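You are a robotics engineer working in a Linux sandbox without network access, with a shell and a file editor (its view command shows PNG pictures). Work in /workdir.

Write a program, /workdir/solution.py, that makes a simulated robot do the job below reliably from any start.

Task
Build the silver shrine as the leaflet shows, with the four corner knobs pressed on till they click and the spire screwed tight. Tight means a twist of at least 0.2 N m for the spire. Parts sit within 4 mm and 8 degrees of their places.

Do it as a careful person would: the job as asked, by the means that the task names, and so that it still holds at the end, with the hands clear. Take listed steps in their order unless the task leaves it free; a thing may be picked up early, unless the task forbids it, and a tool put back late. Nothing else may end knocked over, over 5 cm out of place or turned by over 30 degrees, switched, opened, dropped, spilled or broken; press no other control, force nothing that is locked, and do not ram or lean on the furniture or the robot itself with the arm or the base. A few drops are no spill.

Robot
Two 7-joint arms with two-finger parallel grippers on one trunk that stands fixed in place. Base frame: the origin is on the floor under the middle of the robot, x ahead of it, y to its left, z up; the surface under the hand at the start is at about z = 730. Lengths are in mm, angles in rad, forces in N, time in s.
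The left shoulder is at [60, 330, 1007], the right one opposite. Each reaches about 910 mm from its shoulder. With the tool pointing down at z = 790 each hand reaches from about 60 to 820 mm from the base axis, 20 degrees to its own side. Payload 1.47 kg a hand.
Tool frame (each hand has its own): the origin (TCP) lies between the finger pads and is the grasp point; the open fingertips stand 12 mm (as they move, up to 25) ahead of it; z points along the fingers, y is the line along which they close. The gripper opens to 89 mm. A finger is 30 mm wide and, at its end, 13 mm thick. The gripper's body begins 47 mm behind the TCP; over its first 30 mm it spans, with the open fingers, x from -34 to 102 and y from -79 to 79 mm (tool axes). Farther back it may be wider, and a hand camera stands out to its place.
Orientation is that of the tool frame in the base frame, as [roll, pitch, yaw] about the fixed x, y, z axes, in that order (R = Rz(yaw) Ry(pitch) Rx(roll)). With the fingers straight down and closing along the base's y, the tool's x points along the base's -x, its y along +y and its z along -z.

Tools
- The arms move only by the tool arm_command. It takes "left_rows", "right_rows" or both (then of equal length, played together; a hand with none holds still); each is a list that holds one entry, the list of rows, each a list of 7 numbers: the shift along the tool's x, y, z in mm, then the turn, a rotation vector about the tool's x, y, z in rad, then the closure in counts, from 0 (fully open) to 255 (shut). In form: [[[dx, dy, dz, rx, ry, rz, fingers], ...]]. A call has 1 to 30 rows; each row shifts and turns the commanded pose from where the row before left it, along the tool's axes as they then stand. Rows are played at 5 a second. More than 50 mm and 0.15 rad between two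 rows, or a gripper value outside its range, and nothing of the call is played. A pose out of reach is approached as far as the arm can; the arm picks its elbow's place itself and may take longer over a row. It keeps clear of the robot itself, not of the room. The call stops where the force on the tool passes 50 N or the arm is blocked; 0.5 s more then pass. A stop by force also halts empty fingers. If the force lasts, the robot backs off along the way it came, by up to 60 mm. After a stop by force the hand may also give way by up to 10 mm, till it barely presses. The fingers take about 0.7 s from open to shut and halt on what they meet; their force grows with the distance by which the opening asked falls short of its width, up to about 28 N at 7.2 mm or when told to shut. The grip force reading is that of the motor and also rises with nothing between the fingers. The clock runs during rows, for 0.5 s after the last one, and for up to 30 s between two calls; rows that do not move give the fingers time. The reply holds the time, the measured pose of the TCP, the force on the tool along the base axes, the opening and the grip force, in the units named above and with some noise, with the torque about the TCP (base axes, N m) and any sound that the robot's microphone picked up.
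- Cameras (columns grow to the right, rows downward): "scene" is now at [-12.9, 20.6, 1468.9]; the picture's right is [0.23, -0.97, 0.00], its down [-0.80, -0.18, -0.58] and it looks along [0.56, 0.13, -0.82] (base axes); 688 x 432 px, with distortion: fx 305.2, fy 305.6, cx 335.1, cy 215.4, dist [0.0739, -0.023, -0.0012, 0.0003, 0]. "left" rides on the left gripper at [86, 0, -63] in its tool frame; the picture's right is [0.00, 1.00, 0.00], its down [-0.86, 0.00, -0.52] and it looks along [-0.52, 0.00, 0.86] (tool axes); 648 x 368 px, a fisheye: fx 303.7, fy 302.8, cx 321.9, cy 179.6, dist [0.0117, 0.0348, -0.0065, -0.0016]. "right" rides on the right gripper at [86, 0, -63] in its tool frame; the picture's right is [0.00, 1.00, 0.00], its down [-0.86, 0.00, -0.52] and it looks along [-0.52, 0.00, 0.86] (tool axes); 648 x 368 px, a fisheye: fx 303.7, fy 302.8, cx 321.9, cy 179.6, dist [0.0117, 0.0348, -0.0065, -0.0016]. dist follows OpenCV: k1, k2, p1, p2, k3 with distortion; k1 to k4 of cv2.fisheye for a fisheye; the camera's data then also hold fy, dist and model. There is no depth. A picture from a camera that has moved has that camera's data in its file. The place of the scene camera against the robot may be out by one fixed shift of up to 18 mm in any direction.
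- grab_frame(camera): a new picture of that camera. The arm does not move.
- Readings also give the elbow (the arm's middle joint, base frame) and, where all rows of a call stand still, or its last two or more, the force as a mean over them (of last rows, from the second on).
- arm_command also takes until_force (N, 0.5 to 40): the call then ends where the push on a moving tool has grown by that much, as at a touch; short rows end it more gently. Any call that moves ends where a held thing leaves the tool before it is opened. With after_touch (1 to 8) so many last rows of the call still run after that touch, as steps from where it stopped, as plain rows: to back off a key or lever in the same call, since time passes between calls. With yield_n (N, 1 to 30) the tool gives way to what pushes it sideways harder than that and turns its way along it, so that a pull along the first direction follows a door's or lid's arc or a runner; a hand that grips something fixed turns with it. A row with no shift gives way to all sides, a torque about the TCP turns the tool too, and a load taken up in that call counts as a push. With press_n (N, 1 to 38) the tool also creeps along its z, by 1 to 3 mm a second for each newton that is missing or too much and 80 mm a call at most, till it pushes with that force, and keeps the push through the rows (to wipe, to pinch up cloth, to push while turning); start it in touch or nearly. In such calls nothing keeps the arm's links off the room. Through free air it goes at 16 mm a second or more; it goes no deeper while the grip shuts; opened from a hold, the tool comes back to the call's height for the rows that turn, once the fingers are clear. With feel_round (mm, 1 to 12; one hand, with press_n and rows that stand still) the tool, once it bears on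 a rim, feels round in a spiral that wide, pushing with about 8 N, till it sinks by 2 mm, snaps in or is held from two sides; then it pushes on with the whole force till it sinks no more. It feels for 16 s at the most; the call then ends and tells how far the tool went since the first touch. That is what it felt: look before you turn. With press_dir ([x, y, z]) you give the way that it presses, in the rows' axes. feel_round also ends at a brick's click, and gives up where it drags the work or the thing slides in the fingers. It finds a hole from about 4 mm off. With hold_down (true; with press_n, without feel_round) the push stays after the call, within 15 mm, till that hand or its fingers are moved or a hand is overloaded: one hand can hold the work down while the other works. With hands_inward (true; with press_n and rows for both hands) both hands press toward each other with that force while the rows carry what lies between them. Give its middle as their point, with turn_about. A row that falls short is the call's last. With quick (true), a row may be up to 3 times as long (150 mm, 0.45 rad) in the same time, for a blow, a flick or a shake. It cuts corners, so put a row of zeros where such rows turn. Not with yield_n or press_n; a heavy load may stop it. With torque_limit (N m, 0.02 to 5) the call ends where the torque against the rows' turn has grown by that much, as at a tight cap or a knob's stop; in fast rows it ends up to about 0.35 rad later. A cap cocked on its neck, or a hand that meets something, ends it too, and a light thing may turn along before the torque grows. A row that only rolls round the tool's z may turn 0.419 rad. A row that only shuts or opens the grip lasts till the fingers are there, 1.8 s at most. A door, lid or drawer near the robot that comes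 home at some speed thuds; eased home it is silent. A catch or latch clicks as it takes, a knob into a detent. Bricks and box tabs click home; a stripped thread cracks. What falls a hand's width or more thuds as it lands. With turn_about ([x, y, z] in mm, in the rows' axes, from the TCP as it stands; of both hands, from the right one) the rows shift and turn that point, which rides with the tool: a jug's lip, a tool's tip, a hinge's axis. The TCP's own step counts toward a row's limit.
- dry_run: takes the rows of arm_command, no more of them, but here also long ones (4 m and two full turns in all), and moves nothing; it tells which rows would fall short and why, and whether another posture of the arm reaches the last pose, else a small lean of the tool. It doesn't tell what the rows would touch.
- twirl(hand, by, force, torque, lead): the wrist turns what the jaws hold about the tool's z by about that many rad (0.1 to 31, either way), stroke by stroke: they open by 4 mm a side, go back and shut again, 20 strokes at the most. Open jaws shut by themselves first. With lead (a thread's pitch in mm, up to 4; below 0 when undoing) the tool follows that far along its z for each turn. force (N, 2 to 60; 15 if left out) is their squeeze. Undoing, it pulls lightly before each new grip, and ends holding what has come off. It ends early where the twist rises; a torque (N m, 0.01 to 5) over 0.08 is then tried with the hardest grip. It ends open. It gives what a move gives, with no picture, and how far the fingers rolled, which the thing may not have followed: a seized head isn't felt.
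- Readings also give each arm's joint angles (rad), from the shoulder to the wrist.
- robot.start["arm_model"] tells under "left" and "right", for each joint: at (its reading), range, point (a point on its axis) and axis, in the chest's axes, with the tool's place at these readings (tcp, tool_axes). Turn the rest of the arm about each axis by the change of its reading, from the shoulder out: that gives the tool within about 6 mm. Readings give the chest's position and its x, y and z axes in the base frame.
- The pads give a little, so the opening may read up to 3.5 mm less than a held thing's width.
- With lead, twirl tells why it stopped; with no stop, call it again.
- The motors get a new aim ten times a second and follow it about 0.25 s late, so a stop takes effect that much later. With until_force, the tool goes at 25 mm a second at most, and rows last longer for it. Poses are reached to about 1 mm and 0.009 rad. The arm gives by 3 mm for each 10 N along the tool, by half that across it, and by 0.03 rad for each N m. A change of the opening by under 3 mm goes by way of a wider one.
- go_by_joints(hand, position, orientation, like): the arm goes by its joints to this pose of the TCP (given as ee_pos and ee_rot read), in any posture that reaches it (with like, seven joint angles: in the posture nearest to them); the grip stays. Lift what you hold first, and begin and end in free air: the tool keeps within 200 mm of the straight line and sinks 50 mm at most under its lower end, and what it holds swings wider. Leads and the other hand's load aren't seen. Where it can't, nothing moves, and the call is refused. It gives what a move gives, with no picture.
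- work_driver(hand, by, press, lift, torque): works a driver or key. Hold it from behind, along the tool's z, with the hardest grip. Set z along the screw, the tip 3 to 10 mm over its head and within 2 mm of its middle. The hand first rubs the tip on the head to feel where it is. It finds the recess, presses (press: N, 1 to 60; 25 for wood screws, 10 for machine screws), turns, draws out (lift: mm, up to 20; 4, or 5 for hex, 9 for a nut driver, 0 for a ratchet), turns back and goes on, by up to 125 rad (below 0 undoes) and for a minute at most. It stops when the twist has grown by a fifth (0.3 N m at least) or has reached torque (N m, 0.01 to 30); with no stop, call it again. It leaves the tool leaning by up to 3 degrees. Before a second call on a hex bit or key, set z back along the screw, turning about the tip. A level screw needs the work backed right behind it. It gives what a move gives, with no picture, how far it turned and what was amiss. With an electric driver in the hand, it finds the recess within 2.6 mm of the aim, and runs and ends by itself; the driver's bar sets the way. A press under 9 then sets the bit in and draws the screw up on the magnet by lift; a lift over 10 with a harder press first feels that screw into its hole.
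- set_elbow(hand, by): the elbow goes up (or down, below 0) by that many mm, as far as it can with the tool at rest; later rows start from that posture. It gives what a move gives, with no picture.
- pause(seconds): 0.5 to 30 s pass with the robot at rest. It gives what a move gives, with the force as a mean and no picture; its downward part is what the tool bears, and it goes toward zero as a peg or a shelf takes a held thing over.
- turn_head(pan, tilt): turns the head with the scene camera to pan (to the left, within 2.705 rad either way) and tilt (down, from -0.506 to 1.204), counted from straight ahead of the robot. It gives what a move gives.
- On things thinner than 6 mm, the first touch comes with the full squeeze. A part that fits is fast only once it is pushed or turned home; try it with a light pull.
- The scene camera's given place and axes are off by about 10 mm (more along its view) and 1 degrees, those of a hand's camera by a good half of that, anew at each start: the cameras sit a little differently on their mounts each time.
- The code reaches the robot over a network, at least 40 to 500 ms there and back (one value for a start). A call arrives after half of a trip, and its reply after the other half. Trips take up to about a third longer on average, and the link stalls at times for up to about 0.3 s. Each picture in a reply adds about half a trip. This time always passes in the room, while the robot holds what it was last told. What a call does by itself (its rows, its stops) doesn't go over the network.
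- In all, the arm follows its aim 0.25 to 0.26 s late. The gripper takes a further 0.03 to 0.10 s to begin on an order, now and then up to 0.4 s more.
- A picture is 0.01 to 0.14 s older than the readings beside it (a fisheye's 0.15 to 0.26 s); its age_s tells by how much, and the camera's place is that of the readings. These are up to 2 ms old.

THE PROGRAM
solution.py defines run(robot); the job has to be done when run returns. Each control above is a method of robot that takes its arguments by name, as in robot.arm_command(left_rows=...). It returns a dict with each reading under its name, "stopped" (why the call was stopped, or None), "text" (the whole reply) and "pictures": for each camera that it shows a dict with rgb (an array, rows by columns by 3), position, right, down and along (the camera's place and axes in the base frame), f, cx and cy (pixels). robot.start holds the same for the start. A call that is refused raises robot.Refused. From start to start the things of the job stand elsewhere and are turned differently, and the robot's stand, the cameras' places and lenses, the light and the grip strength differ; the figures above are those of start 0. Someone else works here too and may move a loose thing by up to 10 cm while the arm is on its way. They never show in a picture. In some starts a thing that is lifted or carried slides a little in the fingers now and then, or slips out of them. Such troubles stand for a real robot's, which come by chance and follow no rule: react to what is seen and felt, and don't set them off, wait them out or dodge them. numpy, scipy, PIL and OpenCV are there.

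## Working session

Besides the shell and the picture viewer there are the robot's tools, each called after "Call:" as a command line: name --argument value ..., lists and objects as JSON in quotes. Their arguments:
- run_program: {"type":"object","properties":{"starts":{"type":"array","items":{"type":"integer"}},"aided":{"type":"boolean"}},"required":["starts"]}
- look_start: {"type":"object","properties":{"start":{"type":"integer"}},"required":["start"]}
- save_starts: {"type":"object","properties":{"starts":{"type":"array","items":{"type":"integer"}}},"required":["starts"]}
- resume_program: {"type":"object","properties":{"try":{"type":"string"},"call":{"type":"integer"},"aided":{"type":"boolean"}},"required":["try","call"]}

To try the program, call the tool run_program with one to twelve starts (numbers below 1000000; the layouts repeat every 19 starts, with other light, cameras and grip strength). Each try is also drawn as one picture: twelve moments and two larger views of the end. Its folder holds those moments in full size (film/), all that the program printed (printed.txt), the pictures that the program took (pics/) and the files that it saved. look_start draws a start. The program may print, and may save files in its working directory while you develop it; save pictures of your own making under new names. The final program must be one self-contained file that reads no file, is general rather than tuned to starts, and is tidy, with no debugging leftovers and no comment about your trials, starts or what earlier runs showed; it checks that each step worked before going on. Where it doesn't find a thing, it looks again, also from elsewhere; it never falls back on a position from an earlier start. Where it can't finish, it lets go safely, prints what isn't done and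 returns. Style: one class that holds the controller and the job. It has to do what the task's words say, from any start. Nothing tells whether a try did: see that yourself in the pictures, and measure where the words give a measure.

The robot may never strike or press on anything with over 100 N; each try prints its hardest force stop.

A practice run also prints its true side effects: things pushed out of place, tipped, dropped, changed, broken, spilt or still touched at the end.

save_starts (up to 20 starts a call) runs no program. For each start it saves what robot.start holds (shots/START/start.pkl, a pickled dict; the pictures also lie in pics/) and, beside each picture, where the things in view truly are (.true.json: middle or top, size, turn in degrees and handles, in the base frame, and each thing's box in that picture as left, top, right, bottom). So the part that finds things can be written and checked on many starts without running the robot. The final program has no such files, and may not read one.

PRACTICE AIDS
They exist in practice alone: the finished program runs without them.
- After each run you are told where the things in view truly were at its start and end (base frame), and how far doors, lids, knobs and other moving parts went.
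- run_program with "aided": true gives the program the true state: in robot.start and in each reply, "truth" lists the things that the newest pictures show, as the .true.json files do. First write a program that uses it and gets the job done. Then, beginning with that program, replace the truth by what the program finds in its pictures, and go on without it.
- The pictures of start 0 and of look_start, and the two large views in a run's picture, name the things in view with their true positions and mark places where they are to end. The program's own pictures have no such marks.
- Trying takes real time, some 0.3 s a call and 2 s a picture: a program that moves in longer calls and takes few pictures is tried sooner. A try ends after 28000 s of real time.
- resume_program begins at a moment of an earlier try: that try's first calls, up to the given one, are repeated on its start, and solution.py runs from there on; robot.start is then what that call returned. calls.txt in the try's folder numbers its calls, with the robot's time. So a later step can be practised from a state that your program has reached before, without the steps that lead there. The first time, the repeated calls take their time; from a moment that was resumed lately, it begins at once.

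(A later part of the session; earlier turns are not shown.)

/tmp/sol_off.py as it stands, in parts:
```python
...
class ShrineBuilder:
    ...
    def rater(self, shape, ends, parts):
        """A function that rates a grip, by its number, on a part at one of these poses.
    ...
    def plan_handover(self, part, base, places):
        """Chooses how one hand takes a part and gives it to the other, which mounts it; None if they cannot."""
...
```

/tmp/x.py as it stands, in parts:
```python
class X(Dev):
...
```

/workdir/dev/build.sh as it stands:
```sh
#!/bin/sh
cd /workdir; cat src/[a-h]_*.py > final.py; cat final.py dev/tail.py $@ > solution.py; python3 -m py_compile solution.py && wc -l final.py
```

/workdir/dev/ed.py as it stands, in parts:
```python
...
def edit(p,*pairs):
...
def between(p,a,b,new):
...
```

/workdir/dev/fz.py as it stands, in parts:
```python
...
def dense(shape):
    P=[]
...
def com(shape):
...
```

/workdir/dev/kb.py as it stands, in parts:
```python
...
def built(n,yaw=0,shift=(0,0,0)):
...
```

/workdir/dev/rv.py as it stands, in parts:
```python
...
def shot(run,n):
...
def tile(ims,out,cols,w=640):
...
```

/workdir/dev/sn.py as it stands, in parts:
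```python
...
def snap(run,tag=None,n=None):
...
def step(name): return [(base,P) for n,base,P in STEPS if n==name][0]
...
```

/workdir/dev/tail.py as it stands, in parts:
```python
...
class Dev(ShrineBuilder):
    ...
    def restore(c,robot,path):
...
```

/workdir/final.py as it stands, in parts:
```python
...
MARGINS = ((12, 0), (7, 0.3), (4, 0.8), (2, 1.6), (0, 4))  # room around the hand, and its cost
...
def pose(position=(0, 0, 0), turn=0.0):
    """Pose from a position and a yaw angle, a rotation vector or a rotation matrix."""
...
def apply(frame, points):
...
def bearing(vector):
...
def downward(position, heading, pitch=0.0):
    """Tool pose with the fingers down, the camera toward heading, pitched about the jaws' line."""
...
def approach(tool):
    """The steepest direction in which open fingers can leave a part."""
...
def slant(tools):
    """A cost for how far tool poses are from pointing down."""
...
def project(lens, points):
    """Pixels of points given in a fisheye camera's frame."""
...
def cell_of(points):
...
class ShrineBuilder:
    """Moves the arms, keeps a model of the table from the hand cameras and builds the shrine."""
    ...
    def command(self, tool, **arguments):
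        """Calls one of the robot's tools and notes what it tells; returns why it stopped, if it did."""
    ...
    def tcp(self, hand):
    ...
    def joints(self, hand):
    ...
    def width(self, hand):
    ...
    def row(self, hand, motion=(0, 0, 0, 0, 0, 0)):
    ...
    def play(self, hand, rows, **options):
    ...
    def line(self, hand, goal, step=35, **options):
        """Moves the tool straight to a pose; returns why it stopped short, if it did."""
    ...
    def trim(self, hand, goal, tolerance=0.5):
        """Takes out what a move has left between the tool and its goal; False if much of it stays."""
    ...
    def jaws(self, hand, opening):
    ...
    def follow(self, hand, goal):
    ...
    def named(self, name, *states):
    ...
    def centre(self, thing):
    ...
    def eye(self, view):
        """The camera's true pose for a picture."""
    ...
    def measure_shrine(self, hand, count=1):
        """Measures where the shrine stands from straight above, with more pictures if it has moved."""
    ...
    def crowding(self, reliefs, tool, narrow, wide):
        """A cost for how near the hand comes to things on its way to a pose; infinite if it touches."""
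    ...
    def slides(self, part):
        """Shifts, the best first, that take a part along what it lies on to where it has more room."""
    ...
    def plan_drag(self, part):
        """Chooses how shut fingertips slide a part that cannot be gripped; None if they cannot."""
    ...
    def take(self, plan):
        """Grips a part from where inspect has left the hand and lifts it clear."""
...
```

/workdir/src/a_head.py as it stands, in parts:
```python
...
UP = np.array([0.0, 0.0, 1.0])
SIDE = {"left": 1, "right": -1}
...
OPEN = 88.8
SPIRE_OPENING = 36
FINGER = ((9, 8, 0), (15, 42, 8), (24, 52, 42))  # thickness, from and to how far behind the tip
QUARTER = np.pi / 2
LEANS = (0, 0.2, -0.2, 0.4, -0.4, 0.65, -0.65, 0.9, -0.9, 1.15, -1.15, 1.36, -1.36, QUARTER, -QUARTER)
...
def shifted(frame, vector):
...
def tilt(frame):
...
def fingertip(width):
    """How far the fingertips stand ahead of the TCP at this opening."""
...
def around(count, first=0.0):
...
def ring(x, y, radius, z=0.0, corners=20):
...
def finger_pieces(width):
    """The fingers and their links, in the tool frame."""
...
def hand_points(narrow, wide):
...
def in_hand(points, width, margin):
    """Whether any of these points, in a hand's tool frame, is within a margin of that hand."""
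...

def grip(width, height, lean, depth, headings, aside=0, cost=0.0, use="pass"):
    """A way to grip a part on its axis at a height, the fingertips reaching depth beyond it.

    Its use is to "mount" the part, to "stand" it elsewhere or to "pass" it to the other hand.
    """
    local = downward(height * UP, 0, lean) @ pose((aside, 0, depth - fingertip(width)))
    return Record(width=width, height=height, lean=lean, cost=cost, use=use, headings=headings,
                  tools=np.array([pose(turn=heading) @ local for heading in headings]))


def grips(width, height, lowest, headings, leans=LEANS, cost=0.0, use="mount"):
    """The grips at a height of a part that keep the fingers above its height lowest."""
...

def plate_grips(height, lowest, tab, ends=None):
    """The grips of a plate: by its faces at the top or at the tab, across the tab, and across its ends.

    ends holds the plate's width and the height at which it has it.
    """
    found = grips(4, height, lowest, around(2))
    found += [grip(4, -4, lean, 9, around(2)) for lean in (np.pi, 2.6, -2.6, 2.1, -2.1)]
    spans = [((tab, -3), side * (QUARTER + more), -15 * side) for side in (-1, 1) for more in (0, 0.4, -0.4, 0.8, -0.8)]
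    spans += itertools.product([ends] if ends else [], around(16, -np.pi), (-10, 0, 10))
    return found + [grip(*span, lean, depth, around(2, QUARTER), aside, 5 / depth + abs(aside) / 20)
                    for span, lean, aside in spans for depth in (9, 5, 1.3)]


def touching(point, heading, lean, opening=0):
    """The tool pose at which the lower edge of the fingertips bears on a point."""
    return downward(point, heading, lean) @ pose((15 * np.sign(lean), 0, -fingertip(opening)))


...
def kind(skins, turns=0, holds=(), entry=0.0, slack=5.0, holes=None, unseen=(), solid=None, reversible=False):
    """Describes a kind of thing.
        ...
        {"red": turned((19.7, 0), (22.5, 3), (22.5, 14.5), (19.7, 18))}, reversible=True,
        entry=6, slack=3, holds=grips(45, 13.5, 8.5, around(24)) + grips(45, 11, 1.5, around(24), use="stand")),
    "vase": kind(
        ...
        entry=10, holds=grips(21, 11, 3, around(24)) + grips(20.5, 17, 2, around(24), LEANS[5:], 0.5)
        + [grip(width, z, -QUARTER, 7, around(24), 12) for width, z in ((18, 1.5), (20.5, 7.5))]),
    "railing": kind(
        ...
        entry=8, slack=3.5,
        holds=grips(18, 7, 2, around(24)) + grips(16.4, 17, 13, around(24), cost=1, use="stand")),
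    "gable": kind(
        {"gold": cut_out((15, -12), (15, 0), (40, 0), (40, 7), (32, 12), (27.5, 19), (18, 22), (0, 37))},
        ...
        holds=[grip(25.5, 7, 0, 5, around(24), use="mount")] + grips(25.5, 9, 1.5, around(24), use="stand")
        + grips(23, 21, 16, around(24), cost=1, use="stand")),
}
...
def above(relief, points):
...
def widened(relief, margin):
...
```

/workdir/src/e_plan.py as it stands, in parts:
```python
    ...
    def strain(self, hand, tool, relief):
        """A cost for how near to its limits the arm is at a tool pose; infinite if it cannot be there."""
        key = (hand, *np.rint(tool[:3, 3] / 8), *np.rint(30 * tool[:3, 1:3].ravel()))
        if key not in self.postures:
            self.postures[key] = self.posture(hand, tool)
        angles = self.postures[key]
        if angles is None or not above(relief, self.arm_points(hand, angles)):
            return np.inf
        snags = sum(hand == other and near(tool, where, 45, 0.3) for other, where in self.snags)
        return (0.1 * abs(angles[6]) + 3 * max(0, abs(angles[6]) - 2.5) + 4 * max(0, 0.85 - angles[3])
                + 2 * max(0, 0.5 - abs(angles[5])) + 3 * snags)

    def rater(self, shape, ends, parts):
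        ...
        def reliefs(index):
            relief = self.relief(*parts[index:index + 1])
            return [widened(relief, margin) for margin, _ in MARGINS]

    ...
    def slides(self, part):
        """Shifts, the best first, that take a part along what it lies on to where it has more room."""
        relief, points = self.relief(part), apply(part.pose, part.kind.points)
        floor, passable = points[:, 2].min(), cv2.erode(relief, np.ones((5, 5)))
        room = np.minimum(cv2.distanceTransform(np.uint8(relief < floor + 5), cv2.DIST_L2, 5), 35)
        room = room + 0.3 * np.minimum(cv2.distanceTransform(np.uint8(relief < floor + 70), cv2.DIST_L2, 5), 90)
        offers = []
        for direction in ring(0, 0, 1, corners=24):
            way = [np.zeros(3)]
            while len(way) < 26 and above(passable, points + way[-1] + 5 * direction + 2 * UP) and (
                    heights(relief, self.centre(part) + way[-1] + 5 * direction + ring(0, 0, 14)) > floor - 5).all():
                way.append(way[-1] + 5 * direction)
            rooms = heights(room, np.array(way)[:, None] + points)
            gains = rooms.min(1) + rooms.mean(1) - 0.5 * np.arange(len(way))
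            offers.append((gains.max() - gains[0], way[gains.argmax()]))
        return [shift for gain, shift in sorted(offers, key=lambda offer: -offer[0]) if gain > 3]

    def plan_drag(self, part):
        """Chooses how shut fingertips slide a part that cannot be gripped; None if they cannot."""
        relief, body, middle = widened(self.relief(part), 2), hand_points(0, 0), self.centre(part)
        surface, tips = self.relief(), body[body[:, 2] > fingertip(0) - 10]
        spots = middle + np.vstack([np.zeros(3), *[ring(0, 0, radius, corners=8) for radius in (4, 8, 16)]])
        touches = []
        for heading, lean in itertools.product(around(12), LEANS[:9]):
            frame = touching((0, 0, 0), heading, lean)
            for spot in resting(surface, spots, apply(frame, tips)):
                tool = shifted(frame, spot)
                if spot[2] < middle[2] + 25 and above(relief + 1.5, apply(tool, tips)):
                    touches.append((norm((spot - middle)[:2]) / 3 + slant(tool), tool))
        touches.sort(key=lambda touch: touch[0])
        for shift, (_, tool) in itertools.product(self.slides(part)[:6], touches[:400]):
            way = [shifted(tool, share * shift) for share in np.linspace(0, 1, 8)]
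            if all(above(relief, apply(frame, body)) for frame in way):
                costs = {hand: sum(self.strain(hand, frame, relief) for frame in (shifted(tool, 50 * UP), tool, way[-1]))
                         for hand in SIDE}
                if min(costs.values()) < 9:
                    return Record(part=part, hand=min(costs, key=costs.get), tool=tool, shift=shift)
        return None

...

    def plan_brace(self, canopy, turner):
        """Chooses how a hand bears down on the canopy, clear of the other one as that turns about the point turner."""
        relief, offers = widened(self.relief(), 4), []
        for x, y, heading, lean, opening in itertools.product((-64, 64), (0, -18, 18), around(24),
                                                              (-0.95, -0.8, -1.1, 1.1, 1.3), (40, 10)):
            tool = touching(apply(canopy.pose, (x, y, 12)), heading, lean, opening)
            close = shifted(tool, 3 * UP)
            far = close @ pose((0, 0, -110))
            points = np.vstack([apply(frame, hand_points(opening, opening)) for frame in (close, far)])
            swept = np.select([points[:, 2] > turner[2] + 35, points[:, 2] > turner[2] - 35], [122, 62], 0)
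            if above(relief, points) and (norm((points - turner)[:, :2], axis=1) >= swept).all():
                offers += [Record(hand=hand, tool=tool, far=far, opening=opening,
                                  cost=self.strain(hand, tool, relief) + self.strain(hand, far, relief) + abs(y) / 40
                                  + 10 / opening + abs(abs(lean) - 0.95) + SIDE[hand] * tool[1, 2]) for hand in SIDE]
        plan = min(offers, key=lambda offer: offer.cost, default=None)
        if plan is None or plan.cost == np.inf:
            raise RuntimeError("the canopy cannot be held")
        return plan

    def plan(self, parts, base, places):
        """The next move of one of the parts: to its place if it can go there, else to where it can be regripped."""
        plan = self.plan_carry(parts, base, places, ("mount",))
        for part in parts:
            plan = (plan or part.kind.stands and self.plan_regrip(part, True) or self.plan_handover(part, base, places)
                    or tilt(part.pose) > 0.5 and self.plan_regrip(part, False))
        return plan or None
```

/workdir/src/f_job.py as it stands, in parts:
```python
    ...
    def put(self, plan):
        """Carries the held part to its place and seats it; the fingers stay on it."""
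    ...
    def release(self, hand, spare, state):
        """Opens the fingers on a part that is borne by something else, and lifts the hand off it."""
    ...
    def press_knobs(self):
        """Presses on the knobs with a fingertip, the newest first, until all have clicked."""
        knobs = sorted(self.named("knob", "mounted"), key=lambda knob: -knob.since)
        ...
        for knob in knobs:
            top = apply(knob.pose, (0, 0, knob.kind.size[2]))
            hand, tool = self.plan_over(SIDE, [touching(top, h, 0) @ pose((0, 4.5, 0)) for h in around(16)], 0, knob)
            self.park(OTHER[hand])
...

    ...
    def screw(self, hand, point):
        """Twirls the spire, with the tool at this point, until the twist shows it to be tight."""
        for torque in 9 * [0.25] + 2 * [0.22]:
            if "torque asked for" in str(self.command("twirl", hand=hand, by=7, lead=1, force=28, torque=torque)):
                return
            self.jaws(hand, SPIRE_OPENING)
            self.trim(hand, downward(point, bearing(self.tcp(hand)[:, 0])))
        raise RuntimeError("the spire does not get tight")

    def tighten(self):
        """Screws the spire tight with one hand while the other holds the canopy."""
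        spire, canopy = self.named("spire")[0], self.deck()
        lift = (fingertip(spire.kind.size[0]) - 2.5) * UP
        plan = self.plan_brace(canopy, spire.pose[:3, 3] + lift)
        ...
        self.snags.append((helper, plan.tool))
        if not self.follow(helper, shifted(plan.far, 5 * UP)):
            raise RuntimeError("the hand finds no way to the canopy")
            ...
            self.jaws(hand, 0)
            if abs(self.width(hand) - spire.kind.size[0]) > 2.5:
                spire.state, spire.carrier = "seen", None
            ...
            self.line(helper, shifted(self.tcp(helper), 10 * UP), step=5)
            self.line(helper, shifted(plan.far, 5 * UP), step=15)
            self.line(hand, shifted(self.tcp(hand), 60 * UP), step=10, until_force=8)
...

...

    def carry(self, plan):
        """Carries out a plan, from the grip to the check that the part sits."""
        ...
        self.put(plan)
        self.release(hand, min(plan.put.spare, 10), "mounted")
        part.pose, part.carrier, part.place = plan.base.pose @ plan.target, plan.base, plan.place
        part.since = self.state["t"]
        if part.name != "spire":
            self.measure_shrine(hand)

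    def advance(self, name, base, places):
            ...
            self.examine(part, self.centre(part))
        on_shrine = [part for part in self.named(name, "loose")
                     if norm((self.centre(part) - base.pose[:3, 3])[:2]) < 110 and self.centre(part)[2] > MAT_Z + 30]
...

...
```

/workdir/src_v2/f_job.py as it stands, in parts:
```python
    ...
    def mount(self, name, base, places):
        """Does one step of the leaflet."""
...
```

```bash
cd /workdir; cat /tmp/x0.py > /tmp/x.py; cat >> /tmp/x.py <<'E'
def run(robot):
    d=X.restore(robot,'/workdir/runs/033_start130/snap_197_spire-tight.pkl'); np.set_printoptions(precision=1)
    h='left'; d.opening[h]=36; d.opening['right']=0
    home0=d.tcp(h)@pose(turn=-0.4); print(home0[:3,3])
    home=home0@pose((0,0,-12)); d.line(h,home); d.trim(h,home,0.6); d.opening[h]=0; d.play(h,[d.row(h)]*2); out=[]
    for i in range(16):
        d.play(h,[d.row(h,(0,0,0,0,0,0.07))]); out.append('%.1f/%.2f'%(d.width(h),d.state[h+'_moment'][2]))
    print('scan',' '.join(out),flush=True)
    for tag,shift,op,speed,limits in (('ball',(0,0,-14),0,0.1,(0.26,0.3,0.34,0.38,0.45)),('ball',(0,0,-11),0,0.1,(0.26,0.3,0.34,0.38,0.45)),('ball',(0,0,-15.5),0,0.1,(0.26,0.3,0.34,0.38,0.45)),
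            ('ball',(0,0,-12.5),0,0.2,(0.26,0.3,0.34,0.38,0.45))):
        home=home0@pose(shift); out=[]; miss=0
        for limit in limits:
            d.opening[h]=36; d.play(h,[d.row(h)]); d.line(h,home); d.trim(h,home,0.6)
            d.opening[h]=op; d.play(h,[d.row(h)]*2); q=d.joints(h)[6]; w=d.width(h)
            r=d.play(h,[d.row(h,(0,0,0,0,0,speed))]*int(round(1.6/speed)),torque_limit=limit)
            out.append('%s:%s%.2f'%(limit,'T' if r else '-',q-d.joints(h)[6])+str(d.state.get('heard') or ''))
            miss+=not r
            if miss>(op==0): break
        print(tag,shift,speed,w,' '.join(out),d.state[h+'_force'],flush=True)
E
sh dev/build.sh /tmp/x.py; cd dev; python3 - <<'E'
from rv import *
import glob
ims=[]
for n in (32,33,34,35,36,37):
    f=glob.glob(f'/workdir/runs/033_start130/p{n+9:03d}_*.pkl')
    if not f: continue
    b,v=shot('033_start130',n+9); sp=b.named('spire')[0]
    if sp.pose is None: continue
    c=project(v.lens,apply(inv(b.eye(v)),b.centre(sp))).astype(int); r=55
    im=np.pad(v.rgb,((r,r),(r,r),(0,0)))[c[1]:c[1]+2*r,c[0]:c[0]+2*r,::-1]
    if im.size: ims.append(cv2.resize(im,None,fx=4,fy=4,interpolation=cv2.INTER_CUBIC))
tile(ims,'/tmp/a.png',3,440)
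E
```

```text
1901 final.py
```

Call:
resume_program --try "035_start130" --call 364 --aided true

```text
start 130: the program ran to its end; ended at 923 s after 137 calls; force stops 0; side effects: sh canopy is still touched; sh spire is still touched; picture: runs/038_start130/film.png
truly, at the start (base frame, mm): shrine platform middle [444.0, -14.0, 763.0], turned -89.0 degrees; pillar middle [667.0, -181.0, 820.0], turned -90.0 degrees; pillar middle [668.0, -236.0, 820.0], turned -90.0 degrees; pillar middle [668.0, -291.0, 820.0], turned -90.0 degrees; pillar middle [668.0, -346.0, 820.0], turned -90.0 degrees; railing middle [487.0, -212.0, 772.0], turned -90.0 degrees; railing middle [488.0, -322.0, 772.0], turned -90.0 degrees; red arch middle [677.0, -71.0, 802.0], turned -90.0 degrees; lotus seat middle [625.0, 189.0, 768.0], turned -90.0 degrees; velvet cushion middle [596.0, -66.0, 754.0], turned -16.0 degrees; little vase middle [624.0, 26.0, 769.0], turned -90.0 degrees; little vase middle [678.0, 26.0, 769.0], turned -90.0 degrees; canopy middle [466.0, 248.0, 788.0], turned 2.0 degrees; shrine dome middle [673.0, 285.0, 766.0], turned 177.0 degrees; gable middle [567.0, -212.0, 778.0], turned -90.0 degrees; gable middle [568.0, -322.0, 778.0], turned -90.0 degrees
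truly, at the end (base frame, mm): shrine platform middle [446.0, -14.0, 763.0], turned -89.0 degrees; pillar middle [668.0, -181.0, 820.0], turned -90.0 degrees; pillar middle [668.0, -236.0, 820.0], turned -90.0 degrees; pillar middle [668.0, -291.0, 820.0], turned -90.0 degrees; pillar middle [668.0, -346.0, 820.0], turned -90.0 degrees; railing middle [488.0, -211.0, 772.0], turned -90.0 degrees; railing middle [488.0, -321.0, 772.0], turned -90.0 degrees; red arch middle [678.0, -71.0, 802.0], turned -90.0 degrees; lotus seat middle [627.0, 189.0, 768.0], turned -90.0 degrees; velvet cushion middle [597.0, -65.0, 754.0], turned -16.0 degrees; little vase middle [626.0, 26.0, 769.0], turned -90.0 degrees; little vase middle [680.0, 27.0, 769.0], turned -90.0 degrees; canopy middle [474.0, 252.0, 788.0], turned -21.0 degrees; shrine dome middle [474.0, 252.0, 802.0], turned 142.0 degrees; gable middle [568.0, -211.0, 778.0], turned -90.0 degrees; gable middle [568.0, -321.0, 778.0], turned -90.0 degrees
[467.  247.3 848.8]
scan 24.4/0.16 23.9/0.13 23.9/0.19 23.9/0.30 23.9/0.24 23.9/0.16 23.9/0.19 23.5/0.12 23.5/0.25 23.5/0.25 23.8/0.22 23.8/0.21 23.8/0.21 23.6/0.19 23.6/0.24 23.9/0.26
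ball (0, 0, -14) 0.1 23.7 0.26:T0.30 0.3:T0.74 0.34:-1.58 0.38:-1.59 [-6.7, 5.4, 8.9]
ball (0, 0, -11) 0.1 24.7 0.26:T0.33 0.3:T0.76 0.34:T0.77 0.38:-1.58 0.45:-1.59 [-5.5, 8.0, 7.2]
ball (0, 0, -15.5) 0.1 22.7 0.26:T0.40 0.3:T0.41 0.34:T0.81 0.38:-1.58 0.45:-1.59 [-3.2, 7.0, 5.0]
ball (0, 0, -12.5) 0.2 24.1 0.26:T0.48 0.3:T0.45 0.34:T0.46 0.38:T0.87 0.45:-1.59 [-5.9, 8.7, 6.4]
```

View /tmp/a.png

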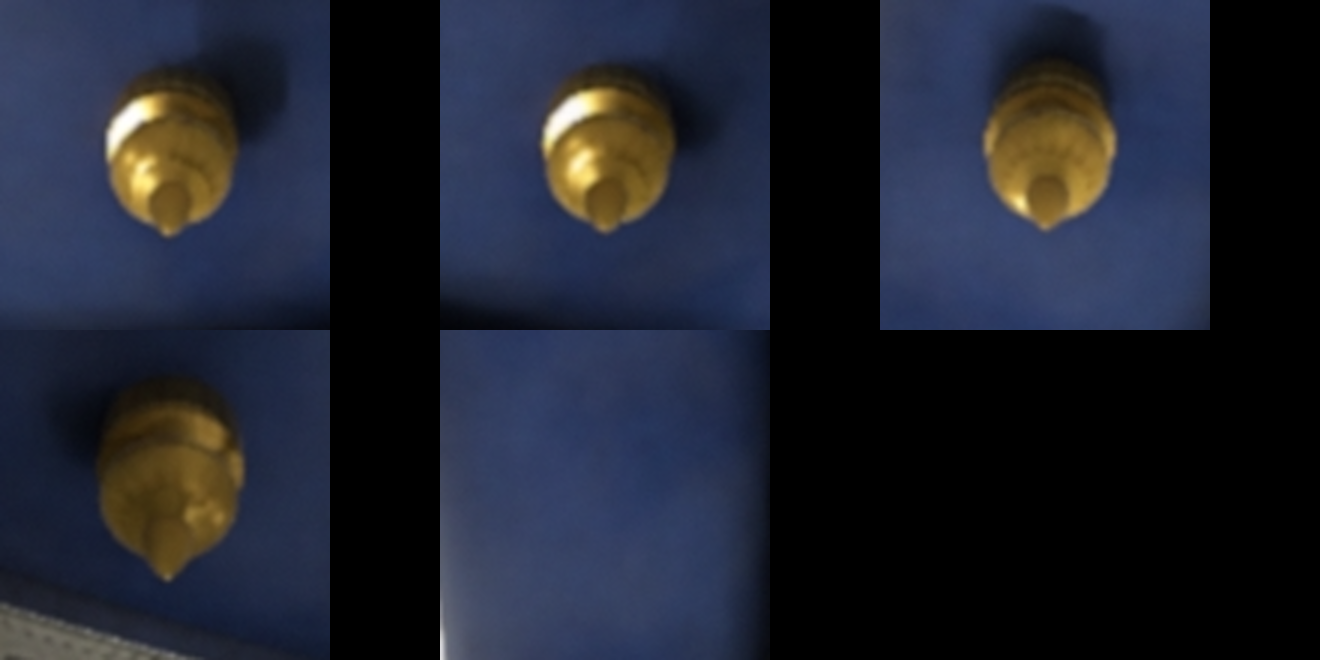

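```bash
cd /workdir; cat /tmp/x0.py > /tmp/x.py; cat >> /tmp/x.py <<'E'
def run(robot):
    d=X.restore(robot,'/workdir/runs/033_start130/snap_197_spire-tight.pkl'); np.set_printoptions(precision=1)
    h='left'; d.opening[h]=36; d.opening['right']=0
    hd=bearing(d.tcp(h)[:,0])+0.4; c=d.tcp(h)[:3,3]; res={}; k=0
    def grab(height):
        nonlocal c,k
        k+=1; goal=downward((c[0],c[1],823+25+height),hd-(k%2)*1.57)
        d.opening[h]=36; d.play(h,[d.row(h)]); d.line(h,goal); d.trim(h,goal,0.5)
        d.opening[h]=0; d.play(h,[d.row(h)]*5); T=d.tcp(h); e=(T[:3,3]-c)@T[:3,1]; f=np.array(d.state[h+'_force'])@T[:3,1]; c=c+T[:3,1]*(0.5*e+0.12*f)
        return e,f
    for i in range(6): print('centre %.1f %.1f'%grab(4),c,flush=True)
    for limit in (0.2,0.23,0.26,0.29):
        for height in (3,17,8,13,1):
            for rep in (0,1):
                e,f=grab(height); q=d.joints(h)[6]; w=d.width(h)
                r=d.play(h,[d.row(h,(0,0,0,0,0,0.1))]*7,torque_limit=limit)
                res.setdefault(height,[]).append('%s:%s%.1f(%.0f,%.0f)'%(limit,'T' if r else '-',q-d.joints(h)[6],f,norm(d.state[h+'_force'][:2]))+('' if r else 'm%.2f'%d.state[h+'_moment'][2]))
    for a in res: print(a,' '.join(res[a]))
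    print(c)
E
sh dev/build.sh /tmp/x.py
```

```text
1901 final.py
```

Call:
resume_program --try "035_start130" --call 364 --aided true

```text
start 130: the program ran to its end; ended at 1184 s after 288 calls; force stops 0; side effects: sh canopy is still touched; sh spire is still touched; picture: runs/039_start130/film.png
truly, at the start (base frame, mm): shrine platform middle [444.0, -14.0, 763.0], turned -89.0 degrees; pillar middle [667.0, -181.0, 820.0], turned -90.0 degrees; pillar middle [668.0, -236.0, 820.0], turned -90.0 degrees; pillar middle [668.0, -291.0, 820.0], turned -90.0 degrees; pillar middle [668.0, -346.0, 820.0], turned -90.0 degrees; railing middle [487.0, -212.0, 772.0], turned -90.0 degrees; railing middle [488.0, -322.0, 772.0], turned -90.0 degrees; red arch middle [677.0, -71.0, 802.0], turned -90.0 degrees; lotus seat middle [625.0, 189.0, 768.0], turned -90.0 degrees; velvet cushion middle [596.0, -66.0, 754.0], turned -16.0 degrees; little vase middle [624.0, 26.0, 769.0], turned -90.0 degrees; little vase middle [678.0, 26.0, 769.0], turned -90.0 degrees; canopy middle [466.0, 248.0, 788.0], turned 2.0 degrees; shrine dome middle [673.0, 285.0, 766.0], turned 177.0 degrees; gable middle [567.0, -212.0, 778.0], turned -90.0 degrees; gable middle [568.0, -322.0, 778.0], turned -90.0 degrees
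truly, at the end (base frame, mm): shrine platform middle [446.0, -12.0, 763.0], turned -90.0 degrees; pillar middle [668.0, -180.0, 820.0], turned -90.0 degrees; pillar middle [668.0, -235.0, 820.0], turned -90.0 degrees; pillar middle [668.0, -290.0, 820.0], turned -90.0 degrees; pillar middle [668.0, -345.0, 820.0], turned -90.0 degrees; railing middle [488.0, -210.0, 772.0], turned -90.0 degrees; railing middle [488.0, -320.0, 772.0], turned -90.0 degrees; red arch middle [678.0, -70.0, 802.0], turned -90.0 degrees; lotus seat middle [628.0, 190.0, 768.0], turned -90.0 degrees; velvet cushion middle [597.0, -64.0, 754.0], turned -16.0 degrees; little vase middle [626.0, 27.0, 769.0], turned -90.0 degrees; little vase middle [680.0, 27.0, 769.0], turned -90.0 degrees; canopy middle [473.0, 254.0, 788.0], turned -21.0 degrees; shrine dome middle [473.0, 254.0, 802.0], turned 144.0 degrees; gable middle [568.0, -210.0, 778.0], turned -90.0 degrees; gable middle [568.0, -320.0, 778.0], turned -90.0 degrees
centre -2.4 -4.0 [466.8 248.9 848.8]
centre 2.1 4.1 [468.3 249.1 848.8]
centre -1.4 -4.8 [468.2 250.4 848.8]
centre 0.8 -1.1 [468.5 250.4 848.8]
centre -0.2 0.9 [468.5 250.4 848.8]
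centre 0.7 3.6 [469.3 250.5 848.8]
3 0.2:-0.7(-3,1)m0.14 0.2:-0.7(-1,1)m0.13 0.23:-0.7(3,1)m0.17 0.23:-0.7(-1,1)m0.15 0.26:-0.7(-0,1)m0.17 0.26:-0.7(1,2)m0.17 0.29:-0.7(-1,2)m0.08 0.29:-0.7(1,5)m0.15
17 0.2:T0.2(-0,2) 0.2:T0.2(0,2) 0.23:T0.2(-2,1) 0.23:T0.3(3,2) 0.26:T0.3(-0,1) 0.26:T0.3(1,2) 0.29:-0.7(2,2)m0.18 0.29:-0.7(2,1)m0.20
8 0.2:T0.1(-1,2) 0.2:T0.2(1,2) 0.23:-0.7(1,2)m0.17 0.23:-0.7(-2,2)m0.19 0.26:T0.3(-1,1) 0.26:-0.7(-0,4)m0.21 0.29:-0.7(-1,1)m0.18 0.29:-0.7(-0,1)m0.06
13 0.2:T0.1(0,1) 0.2:T0.1(2,1) 0.23:T0.2(0,2) 0.23:T0.2(2,2) 0.26:T0.3(-2,2) 0.26:T0.3(2,2) 0.29:T0.4(1,1) 0.29:T0.4(1,1)
1 0.2:T0.2(-0,0) 0.2:T0.2(2,2) 0.23:-0.7(-0,1)m0.15 0.23:-0.7(-3,2)m0.15 0.26:-0.7(-1,1)m0.15 0.26:-0.7(-0,1)m0.16 0.29:-0.7(-1,1)m0.11 0.29:-0.7(3,1)m0.21
[473.  253.5 848.8]
```

```bash
cd /workdir; export OMP_NUM_THREADS=1 OPENBLAS_NUM_THREADS=1; cp -r src src_v3; PYTHONPATH=dev python3 - <<'E'
from ed import *
edit('src/a_head.py',
('''def grip(width, height, lean, depth, headings, aside=0, cost=0.0, use="pass"):''','''def grip(width, height, lean, depth, headings, aside=0, cost=0.0, use="pass", roll=0.0):'''),
('''pose((aside, 0, depth - fingertip(width)))
    return Record''','''pose((aside, 0, depth - fingertip(width)), roll)
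    return Record'''),
('''def touching(point, heading, lean, opening=0):
    """The tool pose at which the lower edge of the fingertips bears on a point."""
    return downward(point, heading, lean) @ pose((15 * np.sign(lean), 0, -fingertip(opening)))
''','''def touching(point, heading, lean, opening=0, roll=0.0):
    """The tool pose at which the lower edge of the fingertips bears on a point."""
    frame = downward((0, 0, 0), heading, lean) @ pose(turn=roll)
    tips = apply(frame, np.vstack(finger_pieces(opening)))
    return shifted(frame, point - tips[tips[:, 2] < tips[:, 2].min() + 0.01].mean(0))
'''),
('''        entry=6, slack=3, holds=grips(45, 13.5, 8.5, around(24)) + grips(45, 11, 1.5, around(24), use="stand")),''',
'''        entry=6, slack=10,
        holds=grips(45, 13.5, 8.5, around(24)) + grips(45, 11, 1.5, around(24), use="stand")
        + [grip(18, 9, QUARTER, depth, around(24), roll=roll) for depth in (0, -8) for roll in (QUARTER, -QUARTER)]),'''),
('SPIRE_OPENING = 36\n','SPIRE_OPENING = 36\nSPIRE_SHOULDER = 7.5  # height on the unscrewed spire that its shoulder, where fingertips hold best, comes down to\n'))
between('src/e_plan.py','    def plan_brace(','    def plan(self, parts',
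'''    def plan_brace(self, canopy, turner):
        """Chooses how a hand bears down on the canopy, clear of the other one as that turns about the point turner."""
        relief, offers = widened(self.relief(), 3), []
        ways = [(40, 0), (40, np.pi), (10, 0), (10, np.pi), (0, QUARTER), (0, -QUARTER)]
        for (opening, roll), heading, lean in itertools.product(ways, around(24), (0.65, 0.8, 0.95, 1.1, 1.3)):
            frame = touching((0, 0, 0), heading, lean, opening, roll)
            body = apply(frame, hand_points(opening, opening)) + 3 * UP
            body = np.vstack([body, body[::3] - 55 * frame[:3, 2], body[::3] - 110 * frame[:3, 2]])
            for x, y in itertools.product((-64, 64, -78, 78), (0, -18, 18)):
                spot = apply(canopy.pose, (x, y, 12))
                if (spot - turner)[:2] @ frame[:2, 2] > 25:
                    continue
                points = body + (spot - turner)
                swept = np.where(points[:, 2] > 35, 122, 62) * (points[:, 2] > -35)
                if (np.hypot(*points.T[:2]) >= swept).all() and above(relief, body + spot):
                    tool = shifted(frame, spot)
                    far = shifted(tool, 8 * UP) @ pose((0, 0, -110))
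                    cost = abs(y) / 40 + abs(x) / 30 + (40 - opening) / 40 + abs(lean - 0.95)
                    offers += [Record(hand=hand, tool=tool, far=far, opening=opening, cost=cost + side * tool[1, 2])
                               for hand, side in SIDE.items()]
        best = Record(cost=np.inf)
        for offer in sorted(offers, key=lambda offer: offer.cost):
            if offer.cost < best.cost:
                offer.cost += self.strain(offer.hand, offer.tool, relief) + self.strain(offer.hand, offer.far, relief)
                best = min(best, offer, key=lambda offer: offer.cost)
        if best.cost == np.inf:
            raise RuntimeError("the canopy cannot be held")
        return best

''')
edit('src/f_job.py',
('''        for torque in 9 * [0.25] + 2 * [0.22]:
            if "torque asked for" in str(self.command("twirl", hand=hand, by=7, lead=1, force=28, torque=torque)):
                return
            self.jaws(hand, SPIRE_OPENING)
            self.trim(hand, downward(point, bearing(self.tcp(hand)[:, 0])))
''','''        for torque, higher in 6 * [(0.25, 0)] + [(0.25, 2), (0.24, -1), (0.22, 1), (0.22, 3)]:
            self.jaws(hand, SPIRE_OPENING)
            self.trim(hand, downward(point + higher * UP, bearing(self.tcp(hand)[:, 0])))
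            if "torque asked for" in str(self.command("twirl", hand=hand, by=7, lead=1, force=28, torque=torque)):
                return
'''),
('(fingertip(spire.kind.size[0]) - 2.5) * UP','(fingertip(spire.kind.size[0]) + SPIRE_SHOULDER) * UP'),
('if abs(self.width(hand) - spire.kind.size[0]) > 2.5:','if abs(self.width(hand) - spire.kind.size[0]) > 3.5:'),
('self.follow(helper, shifted(plan.far, 5 * UP))','self.follow(helper, plan.far)'),
('self.line(helper, shifted(plan.far, 5 * UP), step=15)','self.line(helper, plan.far, step=15)'),
('touching(top, h, 0) @ pose((0, 4.5, 0))','touching(top, h, 0) @ pose((0, 4.5, 0))'),
('''        self.release(hand, min(plan.put.spare, 10), "mounted")
        part.pose, part.carrier, part.place = plan.base.pose @ plan.target, plan.base, plan.place
        part.since = self.state["t"]
        if part.name != "spire":
            self.measure_shrine(hand)
''','''        self.release(hand, min(plan.put.spare, 10), "seen")
        high = (part.pose - plan.base.pose @ plan.target)[2, 3] > 3
        part.pose = plan.base.pose @ plan.target
        if not (high and part.name == "cushion"):
            self.mount(part, plan.base, plan.place)
        if part.name != "spire":
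            self.measure_shrine(hand)
'''),
('''    def carry(self, plan):''','''    def mount(self, part, base, place):
        part.state, part.carrier, part.place, part.since = "mounted", base, place, self.state["t"]

    def carry(self, plan):'''),
('''        on_shrine = [part for''','''        for part, place in itertools.product(self.named(name, "loose"), places):
            off = self.centre(part) - apply(base.pose @ place, part.kind.middle)
            if norm(off[:2]) < 2.5 and abs(off[2]) < 2 and tilt(part.pose) < 0.08:
                self.mount(part, base, place)
                return
        on_shrine = [part for'''))
E
sh dev/build.sh; cd dev; cat > kc.py <<'E'
from kb import *
from sn import snap
def test(b,tag):
    sp=b.named('spire')[0]; t=time.time()
    try: b.tighten(); r=' '.join(b.out)
    except RuntimeError as e: r='FAIL %s'%e
    print(tag,b.platform.pose[:2,3].round(),'%.0f'%np.degrees(bearing(b.platform.pose[:,0])),'%.1fs'%(time.time()-t),r,flush=True)
if __name__=='__main__':
    if sys.argv[1]=='a':
        test(snap('031_start133',n=1070),'133')
        for n in (0,10,18,3,7,12): test(built(n),n)
    else:
        for n,yaw,sh in ((0,.12,(-15,0,0)),(0,-.15,(10,20,0)),(10,.2,(0,-50,0)),(10,-.1,(-20,50,0)),(18,.3,(40,0,0)),(18,-.3,(-20,0,0)),(2,.7,(0,0,0))): test(built(n,yaw,sh),n)
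E
(python3 kc.py a > /tmp/a.txt 2>&1 &  python3 kc.py b > /tmp/b.txt 2>&1; wait; cat /tmp/a.txt /tmp/b.txt)
```

```text
1926 final.py
133 [429. 131.] 178 5.7s brace left o40 2.0 z[ 0.2 -0.9 -0.5] x[-0.1  0.4 -0.9] q[-0.1 -0.4  0.   2.9  1.4  1.1  0.8]
0 [427. 132.] 178 5.4s brace left o40 2.0 z[-0.2 -0.9 -0.5] x[ 0.1  0.4 -0.9] q[-0.1  0.3  0.   2.   1.   1.4  0.7]
10 [376.  80.] 174 5.4s brace right o40 2.0 z[-0.2  0.9 -0.5] x[ 0.1 -0.4 -0.9] q[0.4 0.3 0.  2.1 1.3 1.1 0.8]
18 [476.  12.] -164 6.0s brace right o40 2.0 z[ 0.   0.9 -0.5] x[ 0.  -0.5 -0.9] q[ 0.3  0.  -0.   2.5  1.5  1.   0.8]
3 [361.  11.] -88 5.7s brace left o40 1.5 z[-0.  -0.8 -0.6] x[-0.   0.6 -0.8] q[ 0.3 -0.3 -0.   2.7  1.3  0.9  0.9]
7 [512. -48.] -90 6.2s brace right o40 1.5 z[ 0.   0.8 -0.6] x[ 0.  -0.6 -0.8] q[0.1 0.2 0.  2.2 1.2 1.1 0.9]
12 [459. -13.] -91 6.2s brace right o40 1.5 z[ 0.   0.8 -0.6] x[ 0.  -0.6 -0.8] q[ 0.2  0.  -0.   2.4  1.2  1.   0.9]
Traceback (most recent call last):
  File "/workdir/dev/kc.py", line 1, in <module>
    from kb import *
  File "/workdir/dev/kb.py", line 2, in <module>
    from kin import *
  File "/workdir/dev/kin.py", line 7, in <module>
    class Kin(ShrineBuilder):
              ^^^^^^^^^^^^^
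NameError: name 'ShrineBuilder' is not defined
```

```bash
cd /workdir/dev; export OMP_NUM_THREADS=1 OPENBLAS_NUM_THREADS=1; cat > fe.py <<'E'
from fz import *
from rv import tile
ims=[]
def show(b,part,P,a):
    sh=part.kind; R=b.relief(part); maps=[widened(R,m) for m,_ in MARGINS]
    st={'slant':0,'corner':0,'crowd':0,'arm':0,'ok':0}
    for g in sh.grips:
        for T in part.pose@g.tools:
            if slant(T)==np.inf: k='slant'
            elif not above(R,apply(T,np.vstack(finger_pieces(g.width)))): k='corner'
            elif b.crowding(maps,T,g.width,g.width+8)==np.inf: k='crowd'
            elif min(b.strain(h,T,maps[0])+b.strain(h,shifted(T,50*approach(T)),maps[0]) for h in SIDE)==np.inf: k='arm'
            else: k='ok'
            st[k]+=1
    base=b.named(step(part.name)[0])[0]; t=time.time(); p=ShrineBuilder.plan(b,[part],base,P)
    print(a,np.round(b.centre(part)),int(np.degrees(tilt(part.pose))),st,'plan',p and (p.meeting is not None,p.take.grip.width),'%.0fs'%(time.time()-t),'slides',len(b.slides(part)),'drag',b.plan_drag(part) is not None,flush=True)
    c=cell_of(b.centre(part)); im=cv2.applyColorMap(np.uint8(np.clip((R-730)*1.4,0,255)),cv2.COLORMAP_JET)
    for q in apply(part.pose,dense(sh)+com(sh)): im[cell_of(q)]=255
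    im=np.pad(im,((100,100),(100,100),(0,0)))[c[0]:c[0]+200,c[1]:c[1]+200]; im=np.ascontiguousarray(im); cv2.putText(im,a,(2,12),0,.45,(255,255,255)); ims.append(im)
if __name__=='__main__':
    for run,n,name in (('031_start134',259,'cushion'),('031_start132',941,'knob')):
        b=snap(run,n=n); show(b,b.named(name,'loose')[0],step(name)[1],name)
    tile(ims,'/tmp/a.png',2,500)
E
python3 fe.py; grep -n "knob" ../runs/031_start132/log.txt | tail -22 | cut -c1-170
```

```text
cushion [440. 170. 825.] 78 {'slant': 1422, 'corner': 3466, 'crowd': 79, 'arm': 5, 'ok': 20} plan (False, 18) 5s slides 0 drag False
knob [614.   4. 755.] 87 {'slant': 586, 'corner': 1376, 'crowd': 54, 'arm': 0, 'ok': 0} plan None 7s slides 13 drag False
120:1026 1684s examine p154 knob loose 0.29 [629   6 755] t89 moved [ 0.2  0.  -0. ] 
121:1026 1684s NO PLAN [('knob', '[629   6 755] t89')]
122:1026 1684s TROUBLE there is no way to bring the knob to its place
123:1040 1722s examine p157 knob loose 0.29 [628   6 755] t90 moved [-0.2  0.1 -0.1] 
124:1040 1722s NO PLAN [('knob', '[628   6 755] t90')]
125:1040 1722s TROUBLE there is no way to bring the knob to its place
126:1054 1757s examine p160 knob loose 0.29 [628   6 755] t88 moved [-0.  -0.1 -0.2] 
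127:1054 1757s NO PLAN [('knob', '[628   6 755] t88')]
128:1054 1757s TROUBLE there is no way to bring the knob to its place
129:1068 1794s examine p163 knob loose 0.28 [629   6 755] t90 moved [0.1 0.1 0.2] 
130:1068 1794s NO PLAN [('knob', '[629   6 755] t90')]
131:1068 1794s TROUBLE there is no way to bring the knob to its place
132:1082 1830s examine p166 knob loose 0.29 [628   6 755] t89 moved [-0.  -0.2  0.1] 
133:1082 1830s NO PLAN [('knob', '[628   6 755] t89')]
134:1082 1830s TROUBLE there is no way to bring the knob to its place
135:1096 1868s examine p169 knob loose 0.28 [628   6 754] t87 moved [-0.3 -0.  -0.3] 
136:1096 1868s NO PLAN [('knob', '[628   6 754] t87')]
137:1096 1868s TROUBLE there is no way to bring the knob to its place
138:1110 1906s examine p172 knob loose 0.28 [628   6 755] t88 moved [0.2 0.2 0.1] 
139:1110 1906s NO PLAN [('knob', '[628   6 755] t88')]
140:1110 1906s TROUBLE there is no way to bring the knob to its place
141:1112 1927s END clicks 3 left ['knob', 'gable', 'dome', 'spire', 'spire tight'] cpu 401 real 1742
```

View /tmp/a.png

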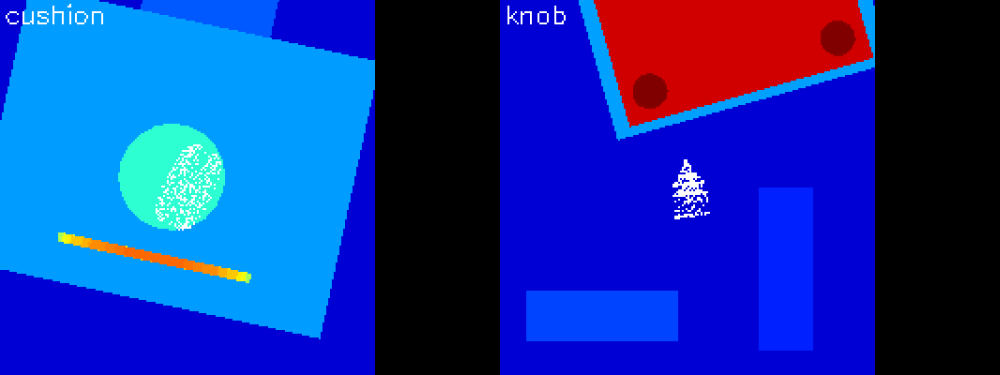

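```bash
cd /workdir; export OMP_NUM_THREADS=1 OPENBLAS_NUM_THREADS=1; cat dev/off.py | head -12; PYTHONPATH=dev python3 - <<'E'
from ed import *
edit('src/a_head.py',
('''def plate_grips(''','''def foot_grips(width, height):
    """The grips of a lying round part with the hand leaning over its foot."""
    return [grip(width, height, side * lean, depth, around(24), aside, 3 / depth + abs(aside) / 12)
            for side in (-1, 1) for lean in (1.9, 2.2, 2.5) for depth in (6, 3) for aside in (-8, 0, 8)]


def plate_grips('''),
('''        + [grip(width, z, -QUARTER, 7, around(24), 12) for width, z in ((18, 1.5), (20.5, 7.5))]),''',
'''        + [grip(width, z, -QUARTER, 7, around(24), 12) for width, z in ((18, 1.5), (20.5, 7.5))] + foot_grips(21, 11)),'''),
('''grips(16.4, 17, 13, around(24), cost=1, use="stand")),''','''grips(16.4, 17, 13, around(24), cost=1, use="stand")
        + foot_grips(18, 6)),'''),
('''        + grips(23, 21, 16, around(24), cost=1, use="stand")),''','''        + grips(23, 21, 16, around(24), cost=1, use="stand") + foot_grips(25.5, 7)),'''),
('for depth in (0, -8) for roll in (QUARTER, -QUARTER)]),','for depth in (0, -10) for roll in (QUARTER, -QUARTER)]),'))
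edit('src/e_plan.py',
('''        return [shift for gain, shift in sorted(offers, key=lambda offer: -offer[0]) if gain > 3]
''','''        shifts = [shift for gain, shift in sorted(offers, key=lambda offer: -offer[0]) if gain > 3]
        return shifts[:8] + list(ring(0, 0, 25, corners=6) @ pose(turn=len(self.snags))[:3, :3])
'''),
('''"""Shifts, the best first, that take a part along what it lies on to where it has more room."""''',
'''"""Shifts, the best first, that take a part to where it has more room, or that at least stir it."""'''),
('''                if spot[2] < middle[2] + 25 and above(relief + 1.5, apply(tool, tips)):
''','''                if spot[2] < middle[2] + 30 and above(relief, apply(shifted(tool, -1.5 * UP), body)):
'''),
('itertools.product(self.slides(part)[:6], touches[:400])','itertools.product(self.slides(part), touches[:200])'))
E
sh dev/build.sh; cd dev; python3 fe.py; cat > /tmp/h.py <<'E'
import sys; sys.path.insert(0,'/workdir/dev')
from fz import *
b=snap('031_start134',n=259); part=b.named('cushion','loose')[0]; sh=part.kind
F=[g for g in sh.grips if g.width==18]; M=[g for g in sh.grips if g.use=='mount' and abs(g.lean)<0.5]
print(len(F),[(g.lean,) for g in M])
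for g in F:
  for m in M[:6]:
    ok=0
    for T in m.tools:
      for spare in (8,):
        gap=inv(g.tools[0])@T; pts=hand_points(45,45+spare)[::2]
        ok+= not any(in_hand(apply(pose((0,0,a))@gap@pose((0,0,-c)),pts),18,3) for a,c in ((0,0),(0,25),(25,0),(0,50),(50,0)))
    print(ok,end=' ')
  print()
E
python3 /tmp/h.py
```

```text
"""offline harness"""
import pickle,glob,time,sys,numpy as np,cv2,os
np.set_printoptions(linewidth=200,suppress=True,precision=2)
src=''.join(open(f).read() for f in sorted(glob.glob('/workdir/src/[a-h]_*.py')))
if 'class ShrineBuilder' not in src: src=src.replace('    # ------------------------------------------------------------- the model','class ShrineBuilder:\n    # the model')
open('/tmp/sol_off.py','w').write(src); sys.path.insert(0,'/tmp'); sys.path.insert(0,'/workdir/dev')
from sol_off import *
from mont import mont
def blank():
    b=ShrineBuilder.__new__(ShrineBuilder); b.things=[]; b.blanks=[]; b.mounts={h:np.eye(4) for h in SIDE}; b.offsets={h:np.zeros(3) for h in SIDE}; return b
def load(f):
    P,_,st=pickle.load(open(f,'rb')); v=read_picture(P,'left' if '_left' in f else 'right'); v.state=st; v.file=f; return v
1934 final.py
cushion [440. 170. 825.] 78 {'slant': 1422, 'corner': 3466, 'crowd': 79, 'arm': 5, 'ok': 20} plan (False, 18) 4s slides 6 drag True
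knob [614.   4. 755.] 87 {'slant': 958, 'corner': 1854, 'crowd': 64, 'arm': 4, 'ok': 0} plan None 7s slides 14 drag True
4 [(0,), (0,), (0,), (0,), (0,), (0,), (0,), (0,), (0,), (0,), (0.2,), (0.2,), (-0.2,), (-0.2,), (0.4,), (-0.4,)]
4 4 2 4 4 4 
4 4 2 4 4 4 
4 4 2 4 4 4 
4 4 2 4 4 4 
```

```bash
cd /workdir/dev; export OMP_NUM_THREADS=1 OPENBLAS_NUM_THREADS=1; sed -i "s#open('/tmp/sol_off.py','w').write(src); sys.path.insert(0,'/tmp')#D='/tmp/off%d'%os.getpid(); os.makedirs(D,exist_ok=True); open(D+'/sol_off.py','w').write(src); sys.path.insert(0,D)#" off.py
cat > /tmp/h.py <<'E'
import sys; sys.path.insert(0,'/workdir/dev')
from fz import *
b=snap('031_start134',n=259); part=b.named('cushion','loose')[0]; sh=part.kind
m=b.meeting; C=Counter()
def mm(t,p):
    r=m(t,p); C[(t.grip.width,t.hand,r is not None)]+=1; return r
b.meeting=mm
p=b.plan_handover(part,b.platform,step('cushion')[1]); print(C,p and p.cost)
rate=b.rater(sh,[part.pose,b.platform.pose@step('cushion')[1][0]],[part])
print([(g.lean,rate(1,i)[0].min(1)) for i,g in enumerate(sh.grips) if g.use=='mount' and abs(g.lean)<.5])
E
python3 /tmp/h.py & python3 kc.py b; wait
```

```text
Counter() None
[(0, array([inf, inf])), (0, array([inf, inf])), (0, array([inf, inf])), (0, array([inf, inf])), (0, array([inf, inf])), (0, array([inf, inf])), (0, array([inf, inf])), (0, array([inf, inf])), (0, array([inf, inf])), (0, array([inf, inf])), (0.2, array([inf, inf])), (0.2, array([inf, inf])), (-0.2, array([inf, inf])), (-0.2, array([inf, inf])), (0.4, array([inf, inf])), (-0.4, array([inf, inf]))]
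0 [412. 132.] -175 5.0s brace left o40 2.0 z[-0.2 -0.9 -0.5] x[ 0.1  0.4 -0.9] q[-0.1  0.3  0.   2.1  1.   1.5  0.7]
0 [437. 152.] 169 4.3s brace left o40 2.1 z[-0.4 -0.8 -0.5] x[ 0.2  0.4 -0.9] q[-0.1  0.5  0.   1.7  0.8  1.7  0.7]
10 [376.  30.] -175 4.4s brace left o40 2.4 z[-0.7 -0.4 -0.6] x[ 0.5  0.3 -0.8] q[0.3 0.6 0.  1.5 0.6 1.8 0.7]
10 [356. 130.] 168 5.4s brace left o40 2.1 z[-0.4 -0.8 -0.5] x[ 0.2  0.4 -0.9] q[-0.   0.3  0.   2.1  0.9  1.6  0.6]
18 [516.  12.] -147 4.9s brace right o40 1.9 z[ 0.6  0.6 -0.5] x[-0.3 -0.3 -0.9] q[ 2.5 -1.7 -1.4  2.7  0.6 -1.4  1.2]
18 [456.  12.] 179 4.1s brace left o40 2.0 z[-0.2 -0.9 -0.5] x[ 0.1  0.4 -0.9] q[0.2 0.4 0.  1.9 1.2 1.3 0.8]
2 [334.  52.] -83 4.4s brace left o40 1.5 z[-0.  -0.8 -0.6] x[-0.   0.6 -0.8] q[ 0.2 -0.5 -0.   2.8  1.2  1.   0.9]
```

```bash
cd /workdir; export OMP_NUM_THREADS=1 OPENBLAS_NUM_THREADS=1; PYTHONPATH=dev python3 - <<'E'
from ed import *
edit('src/e_plan.py',
('relief = self.relief(*parts[index:index + 1])','relief = self.relief(*(parts[index:index + 1] if len(parts) > 1 else parts))'),
('+ 2 * max(0, 0.5 - abs(angles[5])) + 3 * snags)','+ 2 * max(0, 0.5 - abs(angles[5])) + 2 * max(0, abs(angles[2]) - 0.6) + 3 * snags)'))
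edit('src/a_head.py',
('''for width, z in ((18, 1.5), (20.5, 7.5))] + foot_grips(21, 11)),''','''for width, z in ((18, 1.5), (20.5, 7.5))]
        + foot_grips(21, 11)),'''))
E
sh dev/build.sh; cd dev; (python3 fe.py; python3 kin.py 3;  timeout 150 python3 fz.py 0 10 knob ) > /tmp/a.txt 2>&1 & (timeout 230 python3 fz.py 0 10 gable vase arch) > /tmp/b.txt 2>&1; wait; cat /tmp/a.txt /tmp/b.txt
```

```text
1935 final.py
cushion [440. 170. 825.] 78 {'slant': 1422, 'corner': 3466, 'crowd': 79, 'arm': 5, 'ok': 20} plan (True, 18) 5s slides 6 drag True
knob [614.   4. 755.] 87 {'slant': 958, 'corner': 1854, 'crowd': 64, 'arm': 4, 'ok': 0} plan None 9s slides 14 drag True
Not done: knob, gable, dome, spire, spire tight
3 34s arcR0.4 seaL1.2 cusL2.8 vasL0.3 vasR1.1 raiR0.7 raiR0.8 pilL0.3 pilR0.4 pilR0.4 pilR0.2 canR0.5 knoL1.2(10s) FAIL a knob is not down on its pin FAIL a knob is not down on its pin FAIL a knob is not down on its pin
knob 75s D D D gsD D D gD gD D D | bad: 
gable 67s gggss H ggH gH gH H gH ggH H gggH | bad: 0:z2,t89=gggss
vase 117s H D gD H D D D gggD gsD gD | bad: 
```

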